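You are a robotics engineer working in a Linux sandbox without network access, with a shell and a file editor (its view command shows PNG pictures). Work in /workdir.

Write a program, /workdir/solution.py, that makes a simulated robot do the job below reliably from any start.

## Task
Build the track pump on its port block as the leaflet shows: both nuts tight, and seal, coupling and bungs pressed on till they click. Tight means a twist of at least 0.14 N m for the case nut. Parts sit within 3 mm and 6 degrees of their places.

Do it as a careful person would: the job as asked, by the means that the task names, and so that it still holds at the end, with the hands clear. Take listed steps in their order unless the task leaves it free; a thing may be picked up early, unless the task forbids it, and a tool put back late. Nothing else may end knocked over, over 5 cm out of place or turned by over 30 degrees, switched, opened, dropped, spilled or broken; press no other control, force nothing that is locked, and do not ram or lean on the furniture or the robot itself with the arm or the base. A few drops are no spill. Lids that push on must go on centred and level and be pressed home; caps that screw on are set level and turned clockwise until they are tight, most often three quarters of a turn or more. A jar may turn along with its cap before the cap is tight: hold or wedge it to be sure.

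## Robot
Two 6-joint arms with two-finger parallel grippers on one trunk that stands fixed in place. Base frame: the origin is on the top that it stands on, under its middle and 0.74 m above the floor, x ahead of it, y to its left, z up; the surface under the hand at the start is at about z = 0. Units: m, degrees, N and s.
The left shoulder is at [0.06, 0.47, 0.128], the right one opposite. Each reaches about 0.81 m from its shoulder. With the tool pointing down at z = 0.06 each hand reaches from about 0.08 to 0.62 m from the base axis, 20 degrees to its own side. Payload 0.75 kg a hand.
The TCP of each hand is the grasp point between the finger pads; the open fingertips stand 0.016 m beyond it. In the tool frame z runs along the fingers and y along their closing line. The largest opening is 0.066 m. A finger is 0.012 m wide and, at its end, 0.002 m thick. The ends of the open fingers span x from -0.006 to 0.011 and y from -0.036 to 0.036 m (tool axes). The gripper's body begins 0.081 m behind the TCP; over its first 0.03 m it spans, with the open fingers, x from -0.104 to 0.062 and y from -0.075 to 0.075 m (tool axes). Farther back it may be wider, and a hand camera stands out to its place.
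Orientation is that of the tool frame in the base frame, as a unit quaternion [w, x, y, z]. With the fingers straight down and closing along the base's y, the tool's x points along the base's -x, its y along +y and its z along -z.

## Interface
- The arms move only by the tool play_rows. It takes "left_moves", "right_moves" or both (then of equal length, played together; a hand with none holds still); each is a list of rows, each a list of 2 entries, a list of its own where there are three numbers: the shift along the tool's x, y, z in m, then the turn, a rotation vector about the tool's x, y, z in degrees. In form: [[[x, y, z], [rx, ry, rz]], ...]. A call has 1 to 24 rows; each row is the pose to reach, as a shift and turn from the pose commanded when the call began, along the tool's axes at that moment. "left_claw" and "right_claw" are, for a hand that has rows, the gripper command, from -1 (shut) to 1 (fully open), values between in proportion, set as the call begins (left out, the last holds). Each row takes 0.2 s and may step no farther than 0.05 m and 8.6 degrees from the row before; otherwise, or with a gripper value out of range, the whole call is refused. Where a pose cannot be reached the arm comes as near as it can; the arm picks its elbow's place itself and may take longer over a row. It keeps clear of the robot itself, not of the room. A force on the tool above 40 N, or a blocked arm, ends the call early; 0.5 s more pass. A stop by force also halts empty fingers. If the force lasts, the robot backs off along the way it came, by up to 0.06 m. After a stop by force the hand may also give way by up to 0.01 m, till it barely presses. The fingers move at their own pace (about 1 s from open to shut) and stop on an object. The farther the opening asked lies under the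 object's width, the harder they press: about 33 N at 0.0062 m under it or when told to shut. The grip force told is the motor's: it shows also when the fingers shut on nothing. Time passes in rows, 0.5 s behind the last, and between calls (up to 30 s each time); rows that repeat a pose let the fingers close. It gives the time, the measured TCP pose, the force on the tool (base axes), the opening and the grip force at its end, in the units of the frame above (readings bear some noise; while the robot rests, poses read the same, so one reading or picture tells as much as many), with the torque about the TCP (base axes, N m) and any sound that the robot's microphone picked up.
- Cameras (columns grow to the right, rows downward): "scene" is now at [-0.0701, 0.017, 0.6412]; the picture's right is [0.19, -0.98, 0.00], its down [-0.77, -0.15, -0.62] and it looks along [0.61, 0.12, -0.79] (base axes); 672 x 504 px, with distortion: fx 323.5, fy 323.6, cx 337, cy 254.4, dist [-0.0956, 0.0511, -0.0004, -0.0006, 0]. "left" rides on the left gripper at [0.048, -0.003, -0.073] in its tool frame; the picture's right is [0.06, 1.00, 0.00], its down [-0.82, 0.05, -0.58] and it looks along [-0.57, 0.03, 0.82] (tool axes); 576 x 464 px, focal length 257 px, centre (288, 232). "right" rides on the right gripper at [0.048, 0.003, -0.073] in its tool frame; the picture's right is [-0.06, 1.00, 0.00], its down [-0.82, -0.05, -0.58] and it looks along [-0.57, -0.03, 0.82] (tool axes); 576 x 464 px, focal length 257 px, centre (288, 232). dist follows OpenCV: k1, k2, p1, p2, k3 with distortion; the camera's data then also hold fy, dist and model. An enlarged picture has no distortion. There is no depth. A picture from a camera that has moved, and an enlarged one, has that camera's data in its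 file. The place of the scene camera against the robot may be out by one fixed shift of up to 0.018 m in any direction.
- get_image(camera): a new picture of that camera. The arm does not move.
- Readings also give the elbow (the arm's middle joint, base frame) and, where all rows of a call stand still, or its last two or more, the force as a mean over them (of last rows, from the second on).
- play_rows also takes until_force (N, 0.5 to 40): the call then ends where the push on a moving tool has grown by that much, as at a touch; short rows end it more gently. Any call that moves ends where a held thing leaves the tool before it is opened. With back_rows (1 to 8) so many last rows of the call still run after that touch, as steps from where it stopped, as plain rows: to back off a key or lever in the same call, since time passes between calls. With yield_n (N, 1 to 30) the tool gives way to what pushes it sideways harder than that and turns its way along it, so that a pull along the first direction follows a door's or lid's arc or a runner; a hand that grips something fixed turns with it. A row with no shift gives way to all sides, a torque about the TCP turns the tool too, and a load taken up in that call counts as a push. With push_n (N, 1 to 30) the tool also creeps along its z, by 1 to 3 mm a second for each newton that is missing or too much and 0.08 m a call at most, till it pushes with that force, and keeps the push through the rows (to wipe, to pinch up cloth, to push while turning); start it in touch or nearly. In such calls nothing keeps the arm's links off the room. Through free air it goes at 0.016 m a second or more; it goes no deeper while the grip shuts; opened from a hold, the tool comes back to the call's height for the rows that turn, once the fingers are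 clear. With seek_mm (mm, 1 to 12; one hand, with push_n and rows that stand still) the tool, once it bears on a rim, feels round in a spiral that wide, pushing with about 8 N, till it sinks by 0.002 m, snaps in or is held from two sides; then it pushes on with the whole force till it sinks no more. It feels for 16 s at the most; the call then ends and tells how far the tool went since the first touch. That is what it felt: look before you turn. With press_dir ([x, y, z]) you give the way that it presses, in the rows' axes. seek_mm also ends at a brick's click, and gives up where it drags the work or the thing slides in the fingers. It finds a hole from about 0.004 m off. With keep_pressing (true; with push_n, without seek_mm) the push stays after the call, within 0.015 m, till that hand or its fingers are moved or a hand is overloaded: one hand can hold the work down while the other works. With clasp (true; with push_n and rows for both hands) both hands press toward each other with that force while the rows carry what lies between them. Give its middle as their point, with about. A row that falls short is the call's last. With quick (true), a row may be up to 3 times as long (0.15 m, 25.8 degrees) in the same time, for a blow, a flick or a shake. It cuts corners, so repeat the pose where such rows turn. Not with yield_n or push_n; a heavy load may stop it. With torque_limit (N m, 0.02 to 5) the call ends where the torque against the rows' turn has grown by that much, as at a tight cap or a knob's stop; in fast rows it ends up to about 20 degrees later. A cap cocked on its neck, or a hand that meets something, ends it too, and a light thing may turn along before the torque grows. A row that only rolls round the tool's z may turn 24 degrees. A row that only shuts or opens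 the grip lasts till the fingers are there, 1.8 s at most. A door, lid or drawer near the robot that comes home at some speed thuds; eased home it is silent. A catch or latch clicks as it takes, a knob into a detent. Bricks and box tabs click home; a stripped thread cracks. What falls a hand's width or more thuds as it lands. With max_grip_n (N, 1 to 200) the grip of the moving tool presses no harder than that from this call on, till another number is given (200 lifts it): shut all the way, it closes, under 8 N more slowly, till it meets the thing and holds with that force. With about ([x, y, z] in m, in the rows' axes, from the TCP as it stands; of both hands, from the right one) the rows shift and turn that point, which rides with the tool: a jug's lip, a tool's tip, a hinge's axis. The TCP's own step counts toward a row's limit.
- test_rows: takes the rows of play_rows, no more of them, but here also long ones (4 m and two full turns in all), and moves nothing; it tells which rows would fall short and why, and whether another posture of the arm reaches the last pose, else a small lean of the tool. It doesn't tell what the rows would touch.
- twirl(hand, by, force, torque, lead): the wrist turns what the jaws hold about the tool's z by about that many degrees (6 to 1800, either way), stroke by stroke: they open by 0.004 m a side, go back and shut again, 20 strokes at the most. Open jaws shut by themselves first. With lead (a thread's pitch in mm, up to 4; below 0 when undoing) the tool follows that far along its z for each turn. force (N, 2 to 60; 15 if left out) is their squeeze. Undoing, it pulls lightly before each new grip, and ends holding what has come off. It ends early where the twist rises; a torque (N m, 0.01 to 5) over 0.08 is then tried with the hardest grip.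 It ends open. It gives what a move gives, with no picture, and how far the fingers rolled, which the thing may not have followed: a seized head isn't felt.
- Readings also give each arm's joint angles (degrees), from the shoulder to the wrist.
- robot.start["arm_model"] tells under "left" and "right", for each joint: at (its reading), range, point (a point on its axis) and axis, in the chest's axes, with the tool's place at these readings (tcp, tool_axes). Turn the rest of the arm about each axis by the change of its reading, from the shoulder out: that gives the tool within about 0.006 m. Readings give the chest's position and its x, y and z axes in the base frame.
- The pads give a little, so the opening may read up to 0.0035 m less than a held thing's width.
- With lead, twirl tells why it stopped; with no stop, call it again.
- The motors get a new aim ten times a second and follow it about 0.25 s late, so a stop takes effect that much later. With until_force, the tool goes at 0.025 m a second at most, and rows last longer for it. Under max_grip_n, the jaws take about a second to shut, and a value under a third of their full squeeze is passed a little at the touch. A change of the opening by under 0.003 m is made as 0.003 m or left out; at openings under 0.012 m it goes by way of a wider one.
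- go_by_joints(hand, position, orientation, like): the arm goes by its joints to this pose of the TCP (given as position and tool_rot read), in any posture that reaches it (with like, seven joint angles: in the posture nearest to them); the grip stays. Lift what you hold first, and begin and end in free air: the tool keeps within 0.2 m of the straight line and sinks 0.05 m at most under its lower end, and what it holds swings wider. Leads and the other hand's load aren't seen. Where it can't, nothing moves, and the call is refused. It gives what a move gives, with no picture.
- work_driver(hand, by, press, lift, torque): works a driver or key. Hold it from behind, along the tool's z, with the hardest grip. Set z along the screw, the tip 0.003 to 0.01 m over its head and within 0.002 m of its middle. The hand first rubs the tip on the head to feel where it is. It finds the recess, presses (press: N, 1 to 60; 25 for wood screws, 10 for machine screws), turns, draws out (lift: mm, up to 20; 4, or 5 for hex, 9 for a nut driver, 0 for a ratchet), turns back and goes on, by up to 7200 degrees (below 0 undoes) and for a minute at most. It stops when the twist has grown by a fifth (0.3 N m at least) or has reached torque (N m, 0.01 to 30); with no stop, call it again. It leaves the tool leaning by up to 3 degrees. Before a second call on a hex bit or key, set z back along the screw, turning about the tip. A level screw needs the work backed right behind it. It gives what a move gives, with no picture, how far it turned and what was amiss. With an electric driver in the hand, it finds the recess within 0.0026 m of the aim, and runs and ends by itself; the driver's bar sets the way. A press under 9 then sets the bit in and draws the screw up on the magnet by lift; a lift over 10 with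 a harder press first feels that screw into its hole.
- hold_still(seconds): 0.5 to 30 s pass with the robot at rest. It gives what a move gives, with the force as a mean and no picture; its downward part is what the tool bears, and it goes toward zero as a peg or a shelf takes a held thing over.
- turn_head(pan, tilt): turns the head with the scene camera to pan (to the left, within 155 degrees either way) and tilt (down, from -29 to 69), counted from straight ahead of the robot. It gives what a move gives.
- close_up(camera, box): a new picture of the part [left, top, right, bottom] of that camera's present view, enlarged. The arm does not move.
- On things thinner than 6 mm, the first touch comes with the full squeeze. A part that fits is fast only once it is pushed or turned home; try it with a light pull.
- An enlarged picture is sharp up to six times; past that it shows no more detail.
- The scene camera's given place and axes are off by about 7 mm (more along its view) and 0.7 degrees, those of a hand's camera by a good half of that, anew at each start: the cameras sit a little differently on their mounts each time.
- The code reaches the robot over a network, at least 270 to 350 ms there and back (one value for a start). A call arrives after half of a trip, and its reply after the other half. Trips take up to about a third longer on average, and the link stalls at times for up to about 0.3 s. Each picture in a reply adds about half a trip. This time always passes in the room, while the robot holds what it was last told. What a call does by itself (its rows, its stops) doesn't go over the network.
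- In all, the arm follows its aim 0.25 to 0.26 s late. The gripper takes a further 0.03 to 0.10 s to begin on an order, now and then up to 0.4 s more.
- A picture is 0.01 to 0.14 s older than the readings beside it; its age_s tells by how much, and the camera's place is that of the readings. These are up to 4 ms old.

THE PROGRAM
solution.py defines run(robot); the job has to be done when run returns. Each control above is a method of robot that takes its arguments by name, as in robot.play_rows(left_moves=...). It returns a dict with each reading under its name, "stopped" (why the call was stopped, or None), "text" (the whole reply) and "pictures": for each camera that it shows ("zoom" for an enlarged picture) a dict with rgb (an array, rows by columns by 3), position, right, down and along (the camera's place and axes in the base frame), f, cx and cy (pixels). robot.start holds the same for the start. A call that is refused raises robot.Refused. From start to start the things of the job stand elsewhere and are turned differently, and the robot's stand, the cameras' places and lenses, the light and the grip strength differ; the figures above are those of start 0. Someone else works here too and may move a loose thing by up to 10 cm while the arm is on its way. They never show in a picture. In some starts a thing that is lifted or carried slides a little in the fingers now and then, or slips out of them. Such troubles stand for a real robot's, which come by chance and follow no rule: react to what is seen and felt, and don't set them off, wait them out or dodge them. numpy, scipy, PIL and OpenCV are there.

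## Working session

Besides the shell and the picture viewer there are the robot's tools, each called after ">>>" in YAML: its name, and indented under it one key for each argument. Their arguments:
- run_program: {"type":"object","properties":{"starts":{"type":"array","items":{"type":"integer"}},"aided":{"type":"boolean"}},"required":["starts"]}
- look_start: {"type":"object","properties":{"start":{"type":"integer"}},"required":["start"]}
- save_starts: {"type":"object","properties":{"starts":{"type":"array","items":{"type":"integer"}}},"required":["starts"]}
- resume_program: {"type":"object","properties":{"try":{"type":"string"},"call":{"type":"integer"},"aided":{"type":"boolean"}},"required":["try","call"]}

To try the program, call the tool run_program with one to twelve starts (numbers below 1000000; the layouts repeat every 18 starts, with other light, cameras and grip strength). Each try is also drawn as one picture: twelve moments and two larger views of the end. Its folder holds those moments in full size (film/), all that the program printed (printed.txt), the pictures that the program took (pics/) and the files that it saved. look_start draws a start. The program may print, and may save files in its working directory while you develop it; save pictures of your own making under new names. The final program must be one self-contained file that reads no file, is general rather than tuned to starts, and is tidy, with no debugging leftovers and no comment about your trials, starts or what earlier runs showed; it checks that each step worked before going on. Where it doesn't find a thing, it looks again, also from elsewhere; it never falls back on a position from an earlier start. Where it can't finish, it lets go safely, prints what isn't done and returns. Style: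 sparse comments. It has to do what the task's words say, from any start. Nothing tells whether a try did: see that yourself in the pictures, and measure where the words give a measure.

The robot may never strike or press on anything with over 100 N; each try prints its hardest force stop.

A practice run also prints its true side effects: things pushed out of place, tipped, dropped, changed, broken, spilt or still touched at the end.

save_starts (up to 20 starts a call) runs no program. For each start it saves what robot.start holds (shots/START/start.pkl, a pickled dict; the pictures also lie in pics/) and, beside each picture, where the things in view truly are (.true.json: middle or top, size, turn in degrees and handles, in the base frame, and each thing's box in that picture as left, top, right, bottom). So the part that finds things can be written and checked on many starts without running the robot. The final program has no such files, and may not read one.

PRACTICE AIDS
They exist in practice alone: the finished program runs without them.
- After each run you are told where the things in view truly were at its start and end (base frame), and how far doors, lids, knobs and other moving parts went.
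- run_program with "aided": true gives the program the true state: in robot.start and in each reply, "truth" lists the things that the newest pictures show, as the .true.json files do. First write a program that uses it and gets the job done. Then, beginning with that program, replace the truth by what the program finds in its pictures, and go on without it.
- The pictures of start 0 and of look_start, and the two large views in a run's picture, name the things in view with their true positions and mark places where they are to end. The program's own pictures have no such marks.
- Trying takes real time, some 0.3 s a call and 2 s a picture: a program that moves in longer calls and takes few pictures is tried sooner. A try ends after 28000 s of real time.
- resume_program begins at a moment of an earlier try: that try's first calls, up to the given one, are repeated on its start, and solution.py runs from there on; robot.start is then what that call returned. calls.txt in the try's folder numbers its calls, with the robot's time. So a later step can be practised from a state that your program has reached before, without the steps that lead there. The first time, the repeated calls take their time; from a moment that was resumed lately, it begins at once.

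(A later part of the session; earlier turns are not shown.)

```bash
cd /workdir; ls; wc -l src/*.py exp/*.py tools/*.py; cat src/a_kin.py src/b_solids.py src/c_shapes.py
```

```text
exp
pics
runs
shots
solution.py
src
start0
tmp
tools
  151 src/a_kin.py
  147 src/b_solids.py
  128 src/c_shapes.py
  154 src/d_vision.py
   64 src/e_calibration.py
  192 src/f_arm.py
   68 src/g_room.py
  162 src/i_hands.py
   71 exp/common.py
    8 exp/e1.py
   20 exp/e2.py
   20 exp/e3.py
    6 exp/e4.py
   12 tools/ba0.py
   21 tools/ba1.py
   37 tools/base0.py
   96 tools/base1.py
    7 tools/build.py
   55 tools/dev.py
   13 tools/err0.py
   45 tools/err1.py
   30 tools/err2.py
   26 tools/fric0.py
   24 tools/fric1.py
   68 tools/harness.py
   26 tools/kin0.py
   15 tools/mont.py
   17 tools/refit.py
    6 tools/showfits.py
    7 tools/showmov.py
   98 tools/vis0.py
 1794 total
"""Builds the seven-piston track pump on its port block.

Lengths are in millimetres and angles in degrees, except at the robot's interface.
"""
import functools
import itertools

import cv2
import numpy as np
from scipy.optimize import least_squares
from scipy.spatial import ConvexHull
from scipy.spatial.transform import Rotation


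# ---------------------------------------------------------------- poses

UP = np.array([0.0, 0.0, 1.0])
DOWN = np.diag([-1.0, 1.0, -1.0])


def norm(v):
    return float(np.linalg.norm(v))


def unit(v):
    return np.asarray(v, float) / max(norm(v), 1e-12)


def wrap(angle, period=360.0):
    return (angle + period / 2) % period - period / 2


def bearing(v):
    return float(np.degrees(np.arctan2(v[1], v[0])))


def angle_between(a, b):
    return float(np.degrees(np.arccos(np.clip(unit(a) @ unit(b), -1, 1))))


def rot_y(angle):
    c, s = np.cos(np.radians(angle)), np.sin(np.radians(angle))
    return np.array([[c, 0, s], [0, 1.0, 0], [-s, 0, c]])


def rot_z(angle):
    c, s = np.cos(np.radians(angle)), np.sin(np.radians(angle))
    return np.array([[c, -s, 0], [s, c, 0], [0, 0, 1.0]])


def rot(vector):
    return cv2.Rodrigues(np.radians(np.asarray(vector, float)))[0]


def rot_vector(R):
    return Rotation.from_matrix(R).as_rotvec(degrees=True)


def rot_onto(a, b):
    axis = np.cross(a, b)
    if norm(axis) < 1e-9:
        axis = np.cross(a, [0.6, 0.8, 0.01])
    return rot(unit(axis) * angle_between(a, b))


def pose(p=(0, 0, 0), R=None):
    T = np.eye(4)
    T[:3, 3] = p
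    if R is not None:
        T[:3, :3] = R
    return T


def inverse(T):
    return pose(-T[:3, :3].T @ T[:3, 3], T[:3, :3].T)


def apply(T, points):
    return np.asarray(points, float) @ T[:3, :3].T + T[:3, 3]


def shifted(T, shift):
    return pose(T[:3, 3] + shift, T[:3, :3])


def raised(T, height):
    return shifted(T, UP * height)


def twist_pose(x):
    return pose(x[3:], rot(x[:3]))


def small_twist(T):
    turn = np.array([T[2, 1] - T[1, 2], T[0, 2] - T[2, 0], T[1, 0] - T[0, 1]]) / 2
    return np.r_[np.degrees(turn), T[:3, 3]]


def blend(A, B, share):
    turn = rot_vector(B[:3, :3] @ A[:3, :3].T)
    return pose(A[:3, 3] + (B[:3, 3] - A[:3, 3]) * share, rot(turn * share) @ A[:3, :3])


def tilt_of(T):
    return angle_between(T[:3, 2], UP)


# ---------------------------------------------------------------- arm kinematics

SIDES = ("left", "right")
SHOULDER = {"left": np.array([60.0, 470.0, 128.0]), "right": np.array([60.0, -470.0, 128.0])}
JOINT_SIGN = {"left": np.array([-1.0, 1, 1, -1, 1, -1]), "right": np.ones(6)}
UPPER_ARM, FOREARM, HAND = np.array([59.5, 0.0, 300.0]), 300.0, 199.7
CAMERA_MOUNT = {
    "left": pose([47.6, -2.9, -73.6], rot([-28.10, -26.45, 83.63])),
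    "right": pose([47.8, 2.7, -72.0], rot([-26.90, -28.53, 90.20])),
}


def forward(side, q):
    R = rot_z(q[0]) @ rot_y(q[1])
    elbow = SHOULDER[side] + R @ UPPER_ARM
    R = R @ rot_y(q[2])
    wrist = elbow + R[:, 2] * FOREARM
    R = R @ rot_z(q[3]) @ rot_y(q[4]) @ rot_z(q[5])
    return pose(wrist + R[:, 2] * HAND, R)


def solve_joints(side, T):
    w = T[:3, 3] - T[:3, 2] * HAND - SHOULDER[side]
    upper = norm(UPPER_ARM)
    cos_bend = (w @ w - upper ** 2 - FOREARM ** 2) / (2 * upper * FOREARM)
    if abs(cos_bend) > 1:
        return None
    bend, offset = np.arccos(cos_bend), np.arctan2(UPPER_ARM[0], UPPER_ARM[2])
    lift = np.arctan2(np.hypot(w[0], w[1]), w[2]) - np.arctan2(FOREARM * np.sin(bend), upper + FOREARM * cos_bend)
    waist, shoulder, elbow = bearing(w), np.degrees(lift - offset), np.degrees(bend + offset)
    M = (rot_z(waist) @ rot_y(shoulder + elbow)).T @ T[:3, :3]
    wrist = np.degrees([np.arctan2(M[1, 2], M[0, 2]), np.arccos(np.clip(M[2, 2], -1, 1)), np.arctan2(M[2, 1], -M[2, 0])])
    return np.r_[waist, shoulder, elbow, wrist]


def jacobian(side, q):
    """Rows: shift of the TCP, then turn of the tool, in base axes; columns: one degree of each joint."""
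    T = forward(side, q)
    columns = []
    for step in np.eye(6) * 0.01:
        moved = forward(side, q + step)
        turn = small_twist(pose(R=moved[:3, :3] @ T[:3, :3].T))[:3]
        columns.append(np.r_[moved[:3, 3] - T[:3, 3], turn] / 0.01)
    return np.array(columns).T


# ---------------------------------------------------------------- solids and their edges

def grid(*ranges):
    return np.array(list(itertools.product(*ranges)), float)


def spokes(count, first=0.0):
    angles = np.radians(first) + np.arange(count) * 2 * np.pi / count
    return np.c_[np.cos(angles), np.sin(angles), np.zeros(count)]


class Solid:
    """A convex body."""

    def __init__(self, *point_sets):
        points = np.vstack(point_sets)
        hull = ConvexHull(points)
        self.corners, self.faces = points[hull.vertices], points[hull.simplices]
        self.planes = np.unique(hull.equations.round(4), axis=0)
        self.low, self.high = points.min(0), points.max(0)

    def gaps(self, points):
        return (points @ self.planes[:, :3].T + self.planes[:, 3]).max(1)

    def gap(self, points, limit):
        near = points[np.all((points > self.low - limit) & (points < self.high + limit), axis=1)]
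        return min(self.gaps(near).min(), limit) if len(near) else limit

    def hides(self, points, eye, margin):
        height = points @ self.planes[:, :3].T + self.planes[:, 3] - margin
        slope = (eye - points) @ self.planes[:, :3].T + 1e-9
        enter = np.where(slope < 0, -height / slope, 0).max(1)
        leave = np.where(slope > 0, -height / slope, 1).min(1)
        return enter < leave

    def skin(self, spacing):
        points = []
        for a, b, c in self.faces:
            count = int(max(norm(b - a), norm(c - a), norm(c - b)) / spacing * 1.5) + 1
            shares = grid(range(count + 1), range(count + 1))
            points.append(a + shares[shares.sum(1) <= count] @ [b - a, c - a] / count)
        points = np.vstack([self.corners] + points)
        keep = np.unique(np.round(points / spacing), axis=0, return_index=True)[1]
        return np.vstack([self.corners, points[keep]])


def box(x, y, z):
    return Solid(grid(x, y, z))


def drum(radius, bottom, top, x=0.0, y=0.0):
    return Solid(*[spokes(20) * radius + [x, y, z] for z in (bottom, top)])


# The change of colour on crossing an edge along its normal.
ANY = np.zeros(3)
LIGHTER = np.ones(3) / 3
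DARKER = -LIGHTER
OFF_BRASS = np.array([-0.7, -0.1, 0.5])
OFF_RED = np.array([-0.6, 0.5, 0.1])


def edge(points, tangents, normals, change):
    """One row for each sample: point, tangent, normal, change of colour."""
    return np.hstack([np.broadcast_to(part, points.shape) for part in (points, tangents, normals, change)])


def circle(radius, z, change, x=0.0, y=0.0):
    out = spokes(int(np.clip(radius * 4, 20, 64)))
    return edge(out * radius + [x, y, z], np.cross(UP, out), out, change)


def line(start, end, normal, change):
    start, end = np.array(start, float), np.array(end, float)
    count = int(np.clip(norm(end - start) / 1.5, 4, 24))
    shares = (np.arange(count) + 0.5)[:, None] / count
    return edge(start + shares * (end - start), unit(end - start), normal, change)


def outline(corners, change):
    """The edges of a level polygon whose corners run anticlockwise."""
    return np.vstack([line(a + (b - a) * 0.1, b + (a - b) * 0.1, unit(np.cross(b - a, UP)), change)
                      for a, b in zip(corners, np.roll(corners, -1, axis=0))])


def flanks(eye, radius, bottom, top, change, x=0.0, y=0.0):
    """The two lines that bound an upright cylinder as seen from the eye."""
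    sight = np.array([eye[0] - x, eye[1] - y, 0.0])
    if norm(sight) < radius * 1.2:
        return np.zeros((0, 12))
    turn = np.degrees(np.arccos(radius / norm(sight)))
    outs = [rot_z(way * turn) @ unit(sight) for way in (1, -1)]
    return np.vstack([line(out * radius + [x, y, bottom], out * radius + [x, y, top], out, change) for out in outs])


def facing(edges, eye):
    level = (eye - edges[:, :3]) * [1, 1, 0]
    return (level * edges[:, 6:9]).sum(1) / np.linalg.norm(eye - edges[:, :3], axis=1)


def near_side(edges, eye):
    return edges[facing(edges, eye) > 0.02]


def far_side(edges, eye):
    return edges[facing(edges, eye) < -0.02]


class Thing:
    """A shape at a place."""

    def __init__(self, shape, T):
        self.shape, self.pose = shape, T

    @property
    def place(self):
        return self.pose[:3, 3]

    def hides(self, points, eye, margin):
        back = inverse(self.pose)
        points, eye = apply(back, points), apply(back, eye)
        return np.any([solid.hides(points, eye, margin) for solid in self.shape.solids], axis=0)

    def gap(self, points, limit):
        points = apply(inverse(self.pose), points)
        return min(solid.gap(points, limit) for solid in self.shape.solids)


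class Shape:
    """Solids with an origin at the middle of their foot; period is the turn after which they look the same."""

    def __init__(self, name, solids, edges=None, period=0.0):
        self.name, self.solids, self.edges, self.period = name, solids, edges, period
        self.height = max(solid.high[2] for solid in solids)
        self.radius = max(np.linalg.norm(solid.corners[:, :2], axis=1).max() for solid in solids)
        self.extent = np.hypot(self.radius, self.height)

    def exposes(self, points, eye):
        """Which of its own points are in sight; the rims of holes lie a little inside the solids."""
        margins = [np.clip(solid.gaps(points) - 0.3, -1.9, -0.45)[:, None] for solid in self.solids]
        return ~np.any([solid.hides(points, eye, margin) for solid, margin in zip(self.solids, margins)], axis=0)

    def skin(self):
        return np.vstack([solid.skin(5.0) for solid in self.solids])


# ---------------------------------------------------------------- the parts and fixtures

BLOCK_TOP, RING_TOP, STUD_TOP = 28.0, 36.8, 118.0
STUDS = [np.array([0.0, way * 53.9, 0.0]) for way in (1, -1)]
PORTS = [np.array([-55.9, way * 44.0, BLOCK_TOP]) for way in (1, -1)]


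def block_edges(eye):
    top = outline(np.array([[-75.8, -72, BLOCK_TOP], [46, -72, BLOCK_TOP], [46, 72, BLOCK_TOP], [-75.8, 72, BLOCK_TOP]]), ANY)
    base = np.array([[-50.2, -100.2, 0], [50.2, -100.2, 0], [50.2, 100.2, 0], [-50.2, 100.2, 0]])
    edges = [far_side(top, eye), far_side(outline(base + UP * 5, LIGHTER), eye), near_side(outline(base, LIGHTER), eye),
             circle(7.8, BLOCK_TOP, LIGHTER), circle(32.1, RING_TOP, DARKER), circle(29.4, RING_TOP, LIGHTER)]
    edges += [circle(8.2, BLOCK_TOP, LIGHTER, x, y) for x, y, _ in PORTS]
    edges += [near_side(circle(8.1, 7.4, DARKER, x, y), eye) for x, y in grid((-36, 36), (-88, 88))]
    for x, y, _ in STUDS:
        edges += [flanks(eye, 4.08, STUD_TOP - 13, STUD_TOP - 3, DARKER, x, y),
                  far_side(circle(3.3, STUD_TOP, DARKER, x, y), eye)]
    return np.vstack(edges)


BLOCK = Shape("port block", [box((-75.8, 46), (-72, 72), (0, BLOCK_TOP)), box((-50.2, 50.2), (-100.2, 100.2), (0, 5))]
              + [drum(4.08, 0, STUD_TOP, x, y) for x, y, _ in STUDS], block_edges, 360)

BORES = spokes(7) * 19.3
JAWS = [rot_z(turn) for turn in (0, 120, 240)]
SQUARE = np.array([[-1.0, -1, 0], [1, -1, 0], [1, 1, 0], [-1, 1, 0]])
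FLANGE_TOP = 81.0


def plate_edges(eye):
    return np.vstack([circle(16.8, 6, DARKER), circle(21.75, 6, LIGHTER), far_side(circle(28.7, 5.7, OFF_BRASS), eye),
                      near_side(circle(7.9, 5, LIGHTER), eye)])


def barrel_edges(eye, filled=0):
    edges = [circle(28.5, 42, DARKER), circle(7.85, 41.3, LIGHTER)]
    edges += [circle(6.2, 41.3, LIGHTER, x, y) for x, y, _ in BORES[filled:]]
    for x, y, _ in BORES[:filled]:
        edges += [circle(4.5, 50, DARKER, x, y), far_side(circle(6, 48.5, OFF_BRASS, x, y), eye)]
    return np.vstack(edges)


def piston_edges(eye):
    return np.vstack([circle(4.5, 42, DARKER), far_side(circle(6, 40.5, OFF_BRASS), eye), flanks(eye, 6, 34.5, 40, OFF_BRASS),
                      near_side(circle(6, 40.5, DARKER), eye), near_side(circle(6, 34, OFF_BRASS), eye),
                      flanks(eye, 6, 3, 32, ANY), near_side(circle(6, 1.5, ANY), eye)])


def shaft_edges(eye):
    return np.vstack([circle(6, 143, ANY), circle(7.5, 141.5, DARKER), flanks(eye, 7.5, 70, 138, ANY),
                      flanks(eye, 7.5, 3, 70, ANY)])


def bearing_edges(eye):
    return np.vstack([far_side(circle(28, 11.5, ANY), eye), near_side(circle(27.5, 12, DARKER), eye),
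                      near_side(circle(28, 0.5, ANY), eye), flanks(eye, 28, 0.5, 11.5, ANY),
                      near_side(circle(7.8, 11, LIGHTER), eye), far_side(circle(9, 12, LIGHTER), eye)])


def case_edges(eye):
    edges = [circle(20.6, 101, DARKER), circle(15.1, 99.8, LIGHTER)]
    for way in (1, -1):
        tip = circle(13, FLANGE_TOP, DARKER, way * 54)
        edges += [circle(4.5, FLANGE_TOP, LIGHTER, way * 54), tip[tip[:, 6] * way > 0.45]]
        for side in (1, -1):
            out = np.array([way * 0.444, side * 0.896, 0])
            edges.append(line(out * 37 + UP * FLANGE_TOP, out * 13 + [way * 54, 0, FLANGE_TOP], out, DARKER))
    return np.vstack(edges)


def nut_edges(eye):
    return np.vstack([outline(spokes(6, 30) * 7.5 + UP * 6, DARKER), circle(4.3, 6, LIGHTER)])


def seal_edges(eye):
    return np.vstack([far_side(circle(15, 10.6, OFF_RED), eye), near_side(circle(14.6, 11, DARKER), eye),
                      near_side(circle(7.6, 10.6, LIGHTER), eye), far_side(circle(8.0, 11, LIGHTER), eye),
                      flanks(eye, 15, 0.5, 10.5, OFF_RED)])


def coupling_edges(eye):
    edges = [far_side(circle(17, 21.5, ANY), eye), near_side(circle(16.5, 22, DARKER), eye), flanks(eye, 17, 1, 21, ANY),
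             near_side(circle(17, 0.5, ANY), eye)]
    return np.vstack(edges + [outline((SQUARE * 4 + [11, 0, 29]) @ jaw.T, ANY) for jaw in JAWS])


def bung_edges(eye):
    return np.vstack([circle(10.7, 24, DARKER), far_side(circle(12, 22.7, OFF_RED), eye), flanks(eye, 12, 12, 22, OFF_RED),
                      near_side(circle(12, 11, OFF_RED), eye)])


PLATE = Shape("valve plate", [drum(29, 0, 6)], plate_edges)
BARREL = Shape("barrel", [drum(29, 0, 42)], barrel_edges, 360 / 7)
FILLED_BARREL = [Shape("barrel", BARREL.solids + [Solid(drum(6, 42, 48.5, x, y).corners, spokes(20) * 4.5 + [x, y, 50])
                                                  for x, y, _ in BORES[:filled]],
                       functools.partial(barrel_edges, filled=filled), 360 / 7) for filled in range(8)]
PISTON = Shape("piston", [Solid(drum(6, 0, 40.5).corners, spokes(20) * 4.5 + UP * 42)], piston_edges)
SHAFT = Shape("shaft", [Solid(drum(7.5, 0, 141.5).corners, spokes(20) * 6 + UP * 143)], shaft_edges)
BEARING = Shape("thrust bearing", [drum(28, 0, 12)], bearing_edges)
CASE = Shape("case", [drum(37, 0, FLANGE_TOP), drum(21, 0, 101), Solid(*[
    drum(radius, 71, FLANGE_TOP, x).corners for radius, x in ((13, -54), (37, 0), (13, 54))])], case_edges, 180)
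NUT = Shape("nut", [Solid(spokes(6, 30) * 7.5, spokes(6, 30) * 7.5 + UP * 6)], nut_edges, 60)
SEAL = Shape("seal", [drum(15, 0, 11)], seal_edges)
COUPLING = Shape("coupling", [drum(17, 0, 22)] + [Solid(box((7, 15), (-4, 4), (22, 29)).corners @ jaw.T) for jaw in JAWS],
                 coupling_edges, 120)
BUNG = Shape("bung", [drum(8, 0, 10), Solid(drum(12, 10, 22.7).corners, spokes(20) * 10.7 + UP * 24)], bung_edges)

PLATE_REST = Shape("plate rest", [box((-37, 37), (-30, 30), (0, 5)), box((-37, 37), (-18, 18), (0, 16))])
SHAFT_STAND = Shape("shaft stand", [box((-20, 20), (-20, 20), (0, 40)), box((-20, 20), (-36, 36), (0, 9))])

# The finger's cross-sections: z, then the ranges of x and of y beyond half the opening.
FINGER = [(17.0, (-2.7, 7.3), (0, 1.8)), (-20, (-20, 19.5), (3.3, 23)), (-28, (-25, 22), (4, 25.5)),
          (-38, (-29, 29), (5, 27.5)), (-75, (-21, 24), (8, 27.5))]
PALM = Shape("palm", [box((-25, 25), (-77, 77), (-95, -74)), box((25, 62), (-13, 13), (-94, -68)),
                      box((-120, -40), (-26, 26), (-136, -88)), box((-40, 30), (-32, 32), (-225, -82))])
FINGERS = [Shape("finger", [Solid(*[grid(x, np.array(y) * way, [z]) for z, x, y in sections])
                            for sections in (FINGER[:3], FINGER[2:])]) for way in (1, -1)]


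def fingers_at(tool, opening):
    return [Thing(finger, tool @ pose([0, way * opening / 2, 0])) for finger, way in zip(FINGERS, (1, -1))]


RACK = Shape("rack", [box((-42, 42), (-86, 86), (0, 22)), box((-42, 42), (-105, 105), (0, 8))])
SPANNER = Shape("spanner", [box((-26, 26), (-56, 56), (0, 18)), box((-14, 14), (-90, 90), (0, 24))])
LEAFLET = Shape("leaflet", [Solid(grid((-3, 250), (-215, 215), [0]), grid((175, 250), (-215, 215), [330]))])
```

```bash
cd /workdir; cat src/d_vision.py src/e_calibration.py
```

```text
# ---------------------------------------------------------------- pictures and edge fitting

class View:
    """A picture without distortion, and the place of its camera."""

    def __init__(self, picture):
        self.rgb = picture["rgb"]
        self.image = cv2.GaussianBlur(self.rgb.astype(np.float32), (0, 0), 0.7)
        self.size = np.array(self.rgb.shape[1::-1])
        self.focal, self.centre = picture["f"], np.array([picture["cx"], picture["cy"]]) - 0.5
        axes = np.array([picture["right"], picture["down"], picture["along"]]).T
        self.told = pose(np.array(picture["position"]) * 1000, Rotation.from_matrix(axes).as_matrix())
        self.pose = self.told
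        self.blockers = []
        self.slope_cache = {}

    @property
    def eye(self):
        return self.pose[:3, 3]

    def project(self, points):
        local = apply(inverse(self.pose), points)
        return local[..., :2] / np.maximum(local[..., 2:], 1.0) * self.focal + self.centre

    def pixels_per_mm(self, point):
        return self.focal / max((point - self.eye) @ self.pose[:3, 2], 1.0)

    def on_level(self, pixel, z):
        ray = self.pose[:3, :3] @ np.r_[(np.asarray(pixel) - self.centre) / self.focal, 1]
        return self.eye + ray * (z - self.eye[2]) / ray[2]

    def shows(self, points, border=4):
        pixels = self.project(points)
        seen = np.all((pixels > border) & (pixels < self.size - 1 - border), axis=-1)
        for blocker in self.blockers:
            seen &= ~blocker.hides(points, self.eye, 1.0)
        return seen

    def colours(self, points):
        return sample(self.image, self.project(points)[None])[0]

    def slopes(self, blur):
        """The picture's gradient, scaled so that all clear edges count about the same."""
        blur = round(max(blur, 0.8), 1)
        if blur not in self.slope_cache:
            smooth = cv2.GaussianBlur(self.image, (0, 0), blur)
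            dx, dy = [cv2.Sobel(smooth, cv2.CV_32F, *way) * (blur / 8) for way in ((1, 0), (0, 1))]
            strength = np.sqrt((dx ** 2 + dy ** 2).mean(2, keepdims=True)) + 1.0 + 0.03 * smooth.mean(2, keepdims=True)
            self.slope_cache[blur] = dx / strength, dy / strength
        return self.slope_cache[blur]


def sample(image, pixels, mode=cv2.INTER_LINEAR):
    pixels = pixels.astype(np.float32)
    return cv2.remap(image, pixels[..., 0], pixels[..., 1], mode, borderMode=cv2.BORDER_REPLICATE)


def edge_response(step, change):
    """How well steps of colour, one row for each edge sample, agree with the expected change."""
    signed = np.einsum("nkc,nc->nk", step, change)
    return np.where(change.any(1)[:, None], signed, np.sqrt((step ** 2).mean(2)) * 0.8)


class Trace:
    """The visible edge samples of a thing in a picture."""

    def __init__(self, view, thing):
        eye = apply(inverse(thing.pose), view.eye)
        edges = thing.shape.edges(eye)
        points = apply(thing.pose, edges[:, :3])
        exposed = thing.shape.exposes(edges[:, :3], eye)
        keep = exposed & view.shows(points)
        self.share = keep.sum() / max(exposed.sum(), 1)
        self.view, self.points, self.change = view, points[keep], edges[keep, 9:]
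        self.pixels = view.project(self.points)
        along, out = [view.project(self.points + edges[keep, k:k + 3] @ thing.pose[:3, :3].T * 0.01) - self.pixels
                      for k in (3, 6)]
        across = np.c_[along[:, 1], -along[:, 0]] / (np.linalg.norm(along, axis=1, keepdims=True) + 1e-12)
        self.normals = across * np.where((across * out).sum(1) < 0, -1, 1)[:, None]

    def motion(self, frame):
        """Pixel shifts of the samples for each of the six small twists in the given frame."""
        moves = [frame @ twist_pose(step) @ inverse(frame) for step in np.eye(6) * 0.01]
        return np.stack([self.view.project(apply(move, self.points)) - self.pixels for move in moves], axis=2) / 0.01

    def scores(self, shifts, blur):
        pixels = self.pixels[:, None] + shifts
        dx, dy = [sample(slope, pixels) for slope in self.view.slopes(blur)]
        step = dx * self.normals[:, None, :1] + dy * self.normals[:, None, 1:]
        return edge_response(step, self.change).sum(0) / (len(pixels) + 5)

    def offsets(self, reach):
        """Distance along each normal to the best edge of the picture, and that edge's strength."""
        steps = np.arange(-reach - 1.5, reach + 1.51, 0.5)
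        along = np.c_[-self.normals[:, 1], self.normals[:, 0]]
        profile = sum(sample(self.view.image, (self.pixels + k * along)[:, None] + self.normals[:, None] * steps[:, None],
                             cv2.INTER_CUBIC) for k in (-1, 0, 1)) / 3
        response, steps = edge_response(profile[:, 3:] - profile[:, :-3], self.change), steps[2:-2] + 0.25
        steps = np.r_[steps[0] - 0.5, steps]
        inner = response[:, 1:-1]
        peaks = (inner >= response[:, 2:]) & (inner > response[:, :-2]) & (inner > 0)
        merit = peaks * np.sqrt(np.abs(inner)) * np.exp(-(steps[1:-1] / reach) ** 2)
        rows, best = np.arange(len(merit)), merit.argmax(1) + 1
        before, peak, after = [response[rows, best + k] for k in (-1, 0, 1)]
        fine = np.clip(0.5 * (before - after) / (before - 2 * peak + after - 1e-9), -1, 1)
        return steps[best] + 0.5 * fine, peak * (merit.max(1) > 0)


def twisted(T, frame, twist):
    return frame @ twist_pose(twist) @ inverse(frame) @ T


def search(view, shape, starts, frame, twists, step):
    """The best of the start poses, each moved by each twist, with its score; step is the twists' spacing."""
    best, best_score = starts[0], -1.0
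    for T in starts:
        trace = Trace(view, Thing(shape, T))
        if len(trace.points) < 8:
            continue
        blur = 0.6 * step * view.pixels_per_mm(trace.points.mean(0))
        motion = trace.motion(frame)
        for part in np.array_split(twists, len(twists) // 4000 + 1):
            scores = trace.scores(np.einsum("nak,mk->nma", motion, part), blur)
            if scores.max() > best_score:
                best, best_score = twisted(T, frame, part[scores.argmax()]), scores.max()
    return best, best_score


class Fit:
    """Pulls a shape onto the edges of a picture; spread tells how far each twist in the frame may be from zero."""

    def __init__(self, view, shape, T, frame, spread, reach, prior=None):
        prior = T if prior is None else prior
        stiffness = np.diag(1 / np.asarray(spread, float) ** 2)
        self.pose, self.support, self.count, self.share, self.information = T, 0.0, 0, 0.0, np.zeros((6, 6))
        for reach in np.maximum(reach * np.array([1.0, 0.7, 0.45, 0.3, 0.2]), 2.0):
            trace = Trace(view, Thing(shape, self.pose))
            if len(trace.points) < 8:
                return
            offsets, strength = trace.offsets(reach)
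            slopes = np.einsum("nak,na->nk", trace.motion(frame), trace.normals)
            scatter = np.hypot(0.12 * reach + 0.25, 0.15 * view.pixels_per_mm(trace.points.mean(0)))
            trust = np.clip((strength - 3) / 15, 0, 1) / scatter ** 2
            drift, twist = small_twist(inverse(frame) @ self.pose @ inverse(prior) @ frame), np.zeros(6)
            for scale in np.array([1.0, 0.5, 0.3, 0.2, 0.2]) * reach:
                weights = trust / (1 + ((offsets - slopes @ twist) / scale) ** 2) ** 2
                self.information = slopes.T @ (slopes * weights[:, None])
                twist = np.linalg.solve(self.information + stiffness, slopes.T @ (weights * offsets) - stiffness @ drift)
            self.pose = twisted(self.pose, frame, twist)
        self.share, self.count = trace.share, len(offsets)
        matched = (np.abs(offsets - slopes @ twist) < max(scatter, 1.0)) & (strength > 3)
        self.support = float(np.average(matched, weights=np.where(trace.change.any(1), 1.0, 0.4)))


# ---------------------------------------------------------------- calibration on the port block

def span(limit, step):
    count = int(round(limit / step))
    return np.arange(-count, count + 1) * step


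def sight_block(view, block, doubt):
    """Fits the block in a picture whose camera may be off by so many degrees."""
    middle = apply(block, UP * BLOCK_TOP)
    frame = pose(view.eye, rot_onto(UP, unit(middle - view.eye)))
    distance = norm(middle - view.eye)
    step = np.degrees(2.5 / distance)
    twists = grid(span(doubt, step), span(doubt, step), span(doubt * 0.6, 2.0), [0], [0], span(doubt * 1.5, 8.0))
    found, _ = search(view, BLOCK, [block], frame, twists, 2.5)
    reach = 4 * view.pixels_per_mm(middle)
    found = Fit(view, BLOCK, found, block, [5, 5, 5, 20, 20, 20], reach).pose
    return Fit(view, BLOCK, found, block, [5, 5, 5, 20, 20, 20], reach / 2)


class Calibration:
    """The errors of an arm's joint readings (6), of its camera's mount (6) and of its foot's place (2)."""

    SPREAD = np.array([1.5, 0.6, 0.6, 3, 3, 3, 0.4, 0.4, 0.4, 4, 4, 4, 15, 15])
    SCATTER = np.diag([0.06, 0.06, 0.06, 0.2, 0.2, 0.2]) ** 2

    def __init__(self, side):
        self.side, self.sightings, self.touches = side, [], []
        self.adopt(np.zeros(14))

    def adopt(self, errors):
        self.errors, self.offsets, self.foot = errors, errors[:6], np.r_[errors[12:], 0]
        self.mount = CAMERA_MOUNT[self.side] @ twist_pose(errors[6:12])

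    def tool(self, joints):
        return shifted(forward(self.side, joints + self.offsets), self.foot)

    def joints(self, tool):
        joints = solve_joints(self.side, shifted(tool, -self.foot))
        return None if joints is None else joints - self.offsets

    def camera(self, joints):
        return self.tool(joints) @ self.mount

    def add(self, view, fit, block):
        doubt = np.linalg.inv(fit.information + np.eye(6) * 1e-3) + self.SCATTER
        weight = np.linalg.cholesky(np.linalg.inv(doubt)).T
        self.sightings.append((view.joints, inverse(view.pose) @ fit.pose, inverse(block), weight))
        self.solve()

    def add_touch(self, joints, point, height):
        self.touches.append((joints, point, height))
        self.solve()

    def solve(self):
        self.adopt(least_squares(self.misfit, self.errors, loss="soft_l1", f_scale=2.5, xtol=1e-5).x)

    def misfit(self, errors):
        self.adopt(errors)
        terms = [weight @ small_twist(back @ self.camera(joints) @ seen) for joints, seen, back, weight in self.sightings]
        touches = [(apply(self.tool(joints), point)[2] - height) / 0.3 for joints, point, height in self.touches]
        return np.concatenate(terms + [touches, errors / self.SPREAD])
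```

```bash
cd /workdir; cat src/f_arm.py src/g_room.py
```

```text
# ---------------------------------------------------------------- moving an arm

class Trouble(Exception):
    """A step did not work out."""


FULL_OPENING = 66.0
JOINT_LOW = np.array([-170.0, -75, 19, -165, 8, -168])
JOINT_HIGH = np.array([170.0, 66, 168, 165, 121, 168])
SWAYING = np.array([True, False, False, True, False, True])
JOINT_STIFFNESS = np.radians([43.0, 265, 227, 10, 37, 10])


def joint_margin(joints):
    return -90.0 if joints is None else float(np.minimum(joints - JOINT_LOW, JOINT_HIGH - joints).min())


def sag(joints):
    return np.array([0, 0.75 + np.sin(np.radians(joints[1] + 11.2)), 0.42, 0, 0, 0])


def friction(joints):
    return np.array([0.13, 0.5 + 0.55 * abs(np.sin(np.radians(joints[1] + 11.2))), 0.52, 0.25, 0.2, 0.18])


class Camera:
    def __init__(self, robot, name):
        picture = robot.start["pictures"][name]
        self.robot, self.name = robot, name
        self.size = np.array(picture["rgb"].shape[1::-1])
        self.focal, self.centre = picture["f"], np.array([picture["cx"], picture["cy"]])
        self.bend = picture.get("dist", [0, 0])

    def pixels(self, camera_pose, points):
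        local = apply(inverse(camera_pose), points)
        flat = local[:, :2] / np.maximum(local[:, 2:], 1.0)
        r2 = np.minimum((flat ** 2).sum(1, keepdims=True), 2.0)
        return flat * (1 + self.bend[0] * r2 + self.bend[1] * r2 ** 2) * self.focal + self.centre

    def whole(self):
        return View(self.robot.get_image(camera=self.name)["pictures"][self.name])

    def enlarged(self, camera_pose, points, border):
        pixels = np.clip(self.pixels(camera_pose, points), 0, self.size)
        low, high = pixels.min(0) - border, pixels.max(0) + border
        half = self.size / 2 * np.clip(((high - low) / self.size).max(), 1 / 6, 0.98)
        middle = np.clip((low + high) / 2, half, self.size - half)
        area = [int(round(v)) for v in (*(middle - half), *(middle + half))]
        return View(self.robot.close_up(camera=self.name, box=area)["pictures"]["zoom"])


class Arm:
    """Poses are true ones; joints are as the motors read them; the aim is what the motors are told."""

    def __init__(self, robot, side):
        self.robot, self.side = robot, side
        self.camera, self.calibration = Camera(robot, side), Calibration(side)
        self.trims, self.bias, self.load = np.zeros((2, 6)), np.zeros(6), 0.0
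        self.read(robot.start)
        self.aim = self.joints - sag(self.joints)

    def read(self, reply):
        w, x, y, z = reply[self.side + "_tool_rot"]
        told = pose(np.array(reply[self.side + "_position"]) * 1000, Rotation.from_quat([x, y, z, w]).as_matrix())
        self.joints = solve_joints(self.side, told)
        if self.joints is None:
            self.joints = np.array(reply[self.side + "_joint angles"])[[0, 1, 3, 4, 5, 6]] * JOINT_SIGN[self.side]
        self.opening = reply[self.side + "_width"] * 1000
        self.reply = reply

    @property
    def tool(self):
        return self.calibration.tool(self.joints)

    def look(self, points=None, border=10):
        if points is None:
            view = self.camera.whole()
        else:
            view = self.camera.enlarged(self.calibration.camera(self.joints), points, border)
        view.joints = solve_joints(self.side, view.told @ inverse(CAMERA_MOUNT[self.side]))
        view.joints = self.joints if view.joints is None else view.joints
        view.pose = self.calibration.camera(view.joints)
        view.blockers = fingers_at(self.calibration.tool(view.joints), self.opening)
        return view

    def play(self, aims, opening=None, **options):
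        """Returns False if the robot did not go through all rows."""
        if opening is not None:
            options[self.side + "_claw"] = float(np.clip(opening / FULL_OPENING * 2 - 1, -1, 1))
        for first in range(0, len(aims), 24):
            back = inverse(forward(self.side, self.aim))
            steps = [back @ forward(self.side, aim) for aim in aims[first:first + 24]]
            options[self.side + "_moves"] = [[(T[:3, 3] / 1000).tolist(), rot_vector(T[:3, :3]).tolist()] for T in steps]
            self.read(self.robot.play_rows(**options))
            self.aim = aims[first:first + 24][-1]
            if self.reply["stopped"] or "out of reach" in self.reply["text"]:
                self.aim = self.joints
                return False
        return True

    def rows_between(self, start, end, pace):
        """Joint positions from start to end, at most pace apart at the TCP."""
        for count in itertools.count(1):
            path = np.linspace(start, end, count + 1)
            poses = [forward(self.side, joints) for joints in path]
            steps = [inverse(a) @ b for a, b in zip(poses, poses[1:])]
            if all(norm(T[:3, 3]) <= pace and np.trace(T[:3, :3]) > 2.98 for T in steps):
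                return list(path[1:])

    def motion(self, joints, point):
        """The shift of a point of the tool for one degree of each joint."""
        J = jacobian(self.side, joints + self.calibration.offsets)
        return J[:3] + np.radians(np.cross(J[3:].T, self.calibration.tool(joints)[:3, :3] @ point).T)

    def lead(self, joints, step, force=np.zeros(3), point=np.zeros(3)):
        """How far the aim must lie from joints that arrive by this step and exert this force."""
        way = np.clip(step / 0.15, -1, 1)
        lead = way * friction(joints) - sag(joints) + (self.trims[0] * (1 + way) + self.trims[1] * (1 - way)) / 2
        if self.load or force.any():
            lead += np.degrees(self.motion(joints, point).T @ (force + UP * self.load)) / 1000 / JOINT_STIFFNESS
        return lead + self.bias * (1 - np.abs(way))

    def follow(self, waypoints, pace=30.0, hold=0, learning=0.3, **options):
        aims, path = [self.aim], [self.joints]
        for joints in waypoints:
            near = len(path) > 1 and np.abs(joints - path[-1]).max() < 3
            step = (joints - path[-2 if near else -1])
            step = np.where((np.abs(step) < 0.4) & SWAYING, 0, step)
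            aims += self.rows_between(aims[-1], joints + self.lead(joints, step), pace)
            path.append(joints)
        done = self.play(aims[1:] + aims[-1:] * hold, **options)
        if done:
            miss = np.clip(path[-1] - self.joints, -1, 1)
            self.trims += learning * miss * [step > 0.5, step < -0.5]
            self.bias = np.clip(self.bias + learning * miss, -0.25, 0.25) * SWAYING * (step == 0)
        return done

    def joints_for(self, tool):
        joints = self.calibration.joints(tool)
        if joint_margin(joints) < -5:
            raise Trouble("the %s arm cannot reach there" % self.side)
        return joints

    def line_to(self, tool, point, pace):
        """Joint positions along a straight line; the shoulder sticks in small moves, so elbow and wrist make them."""
        count = int(norm(tool[:3, 3] - self.tool[:3, 3]) / pace) + 1
        path = [self.joints_for(blend(self.tool, tool, k / count)) for k in range(1, count + 1)]
        if max(abs(joints[1] - self.joints[1]) for joints in path) < 0.5:
            motion = self.motion(path[-1], point)
            elbow, wrist = np.clip(np.linalg.lstsq(motion[:, [2, 4]], -motion[:, 1], rcond=None)[0], -3, 3)
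            path = [joints + np.array([0, 1, elbow, 0, wrist, 0]) * (self.joints[1] - joints[1]) for joints in path]
        return path

    def slide(self, tool, point=np.zeros(3), pace=8.0, hold=1, learning=0.0, **options):
        return self.follow(self.line_to(tool, point, pace), 45, hold, learning, **options)

    def miss(self, tool, point):
        return apply(self.tool, point) - apply(tool, point)

    def settle(self, tool, point, tolerance=0.8, tries=3):
        """Comes down onto a pose in sweeps, since the joints stick in small steps."""
        for attempt in range(tries):
            self.slide(raised(tool, 11), point, 6, int(attempt == 0), 0.6 * (attempt == 0))
            self.slide(tool, point, 5, 1, 0.6)
            miss = self.miss(tool, point)
            if norm(miss[:2]) < tolerance * (1 + 0.3 * attempt) and abs(miss[2]) < 2:
                break

    def press(self, tool, point, force, pace=5.0):
        """Goes straight down toward a pose, and bears with about this force on what stops a point of the tool there."""
        step = (self.joints_for(tool) - self.joints_for(raised(tool, 8))) * ~SWAYING
        path = self.line_to(tool, point, pace)
        aim = path[-1] + self.lead(path[-1], step, -UP * force, point)
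        start = self.aim - self.joints
        aims = [self.aim]
        for k, joints in enumerate(path):
            share = min((k + 1) / min(len(path), 2), 1)
            aims += self.rows_between(aims[-1], joints + start * (1 - share) + (aim - path[-1]) * share, 7)
        return self.play(aims[1:] + aims[-1:])

    def set_opening(self, opening, rows=3, **options):
        self.play([self.aim] * rows, opening, **options)

    def take_up(self, joints):
        """Moves to joint positions in a way that makes the motors' aim known exactly."""
        T = forward(self.side, joints)
        x, y, z, w = Rotation.from_matrix(T[:3, :3]).as_quat()
        self.read(self.robot.go_by_joints(hand=self.side, position=(T[:3, 3] / 1000).tolist(),
                                          orientation=[float(v) for v in (w, x, y, z)]))
        self.aim = joints


# ---------------------------------------------------------------- keeping clear

POST = Shape("camera post", [drum(62, 0, 20), drum(32, 0, 700)])
ARM_FOOT = Shape("arm foot", [drum(112, 0, 25), drum(62, 0, 150), box((-200, 0), (-55, 55), (0, 75))])


def hand_points(tool, opening):
    return np.vstack([apply(tool, PALM.skin)] + [apply(f.pose, f.shape.skin) for f in fingers_at(tool, opening)])


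def clearance(points, obstacles, limit):
    low, high = points.min(0) - limit, points.max(0) + limit
    near = [thing for thing in obstacles if np.all(thing.place - thing.shape.extent < high)
            and np.all(thing.place + thing.shape.extent > low)]
    return min([limit] + [thing.gap(points, limit) for thing in near])


def link_clearance(arm, joints, obstacles):
    q = joints + arm.calibration.offsets
    elbow = SHOULDER[arm.side] + rot_z(q[0]) @ rot_y(q[1]) @ UPPER_ARM
    wrist = apply(arm.calibration.tool(joints), [0, 0, -HAND])
    spine = np.vstack([np.linspace(SHOULDER[arm.side], elbow, 12)[5:], np.linspace(elbow, wrist, 16)])
    return min(clearance(spine, obstacles, 80.0), spine[:, 2].min()) - 40


def route(arm, goal, obstacles, opening, load=None):
    """Joint positions that lead over everything to the goal; load is the held thing, placed in the tool's frame."""
    points = hand_points(np.eye(4), opening)[::3]
    if load is not None:
        points = np.vstack([points, apply(load.pose, load.shape.skin[::2])])

    def room_at(joints):
        moved = apply(arm.calibration.tool(joints), points)
        return min(clearance(moved, obstacles, 25.0), moved[:, 2].min(), link_clearance(arm, joints, obstacles))

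    def over(joints, height):
        tool = arm.calibration.tool(joints)
        rise = max(height - apply(tool, points)[:, 2].min(), 0)
        inward = unit((SHOULDER[arm.side] - tool[:3, 3]) * [1, 1, 0])
        steps = []
        for share in (0.33, 0.67, 1.0):
            place = tool[:3, 3] + UP * rise * share
            options = (arm.calibration.joints(pose(place + inward * max(k - 10, 0) * 10, rot(np.cross(UP, inward) * min(k, 10) * 3)
                                                   @ tool[:3, :3])) for k in range(50))
            steps.append(next((q for q in options if joint_margin(q) > min(10, joint_margin(joints) - 1)), joints))
        return steps

    ends = [(end, arm.calibration.tool(end)[:3, 3], room_at(end)) for end in (arm.joints, goal)]
    best, best_room = None, -np.inf
    for height in (0, 70, 105, 140, 175, 215, 260):
        waypoints = [arm.joints] + over(arm.joints, height) + over(goal, height)[::-1] + [goal]
        waypoints = [b for a, b in zip([np.inf] + waypoints, waypoints) if np.abs(b - a).max() > 1e-3]
        spare = np.inf
        for joints in (q for a, b in zip(waypoints, waypoints[1:]) for q in arm.rows_between(a, b, 20.0)):
            place = arm.calibration.tool(joints)[:3, 3]
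            wanted = min([18.0] + [room - 2 + 0.15 * norm(place - end) for _, end, room in ends])
            spare = min(spare, room_at(joints) - wanted)
            if spare < best_room:
                break
        if spare > best_room:
            best, best_room = waypoints[1:] or [goal], spare
        if spare >= 0:
            break
    if best_room < -8:
        raise Trouble("no free way for the %s arm" % arm.side)
    return best
```

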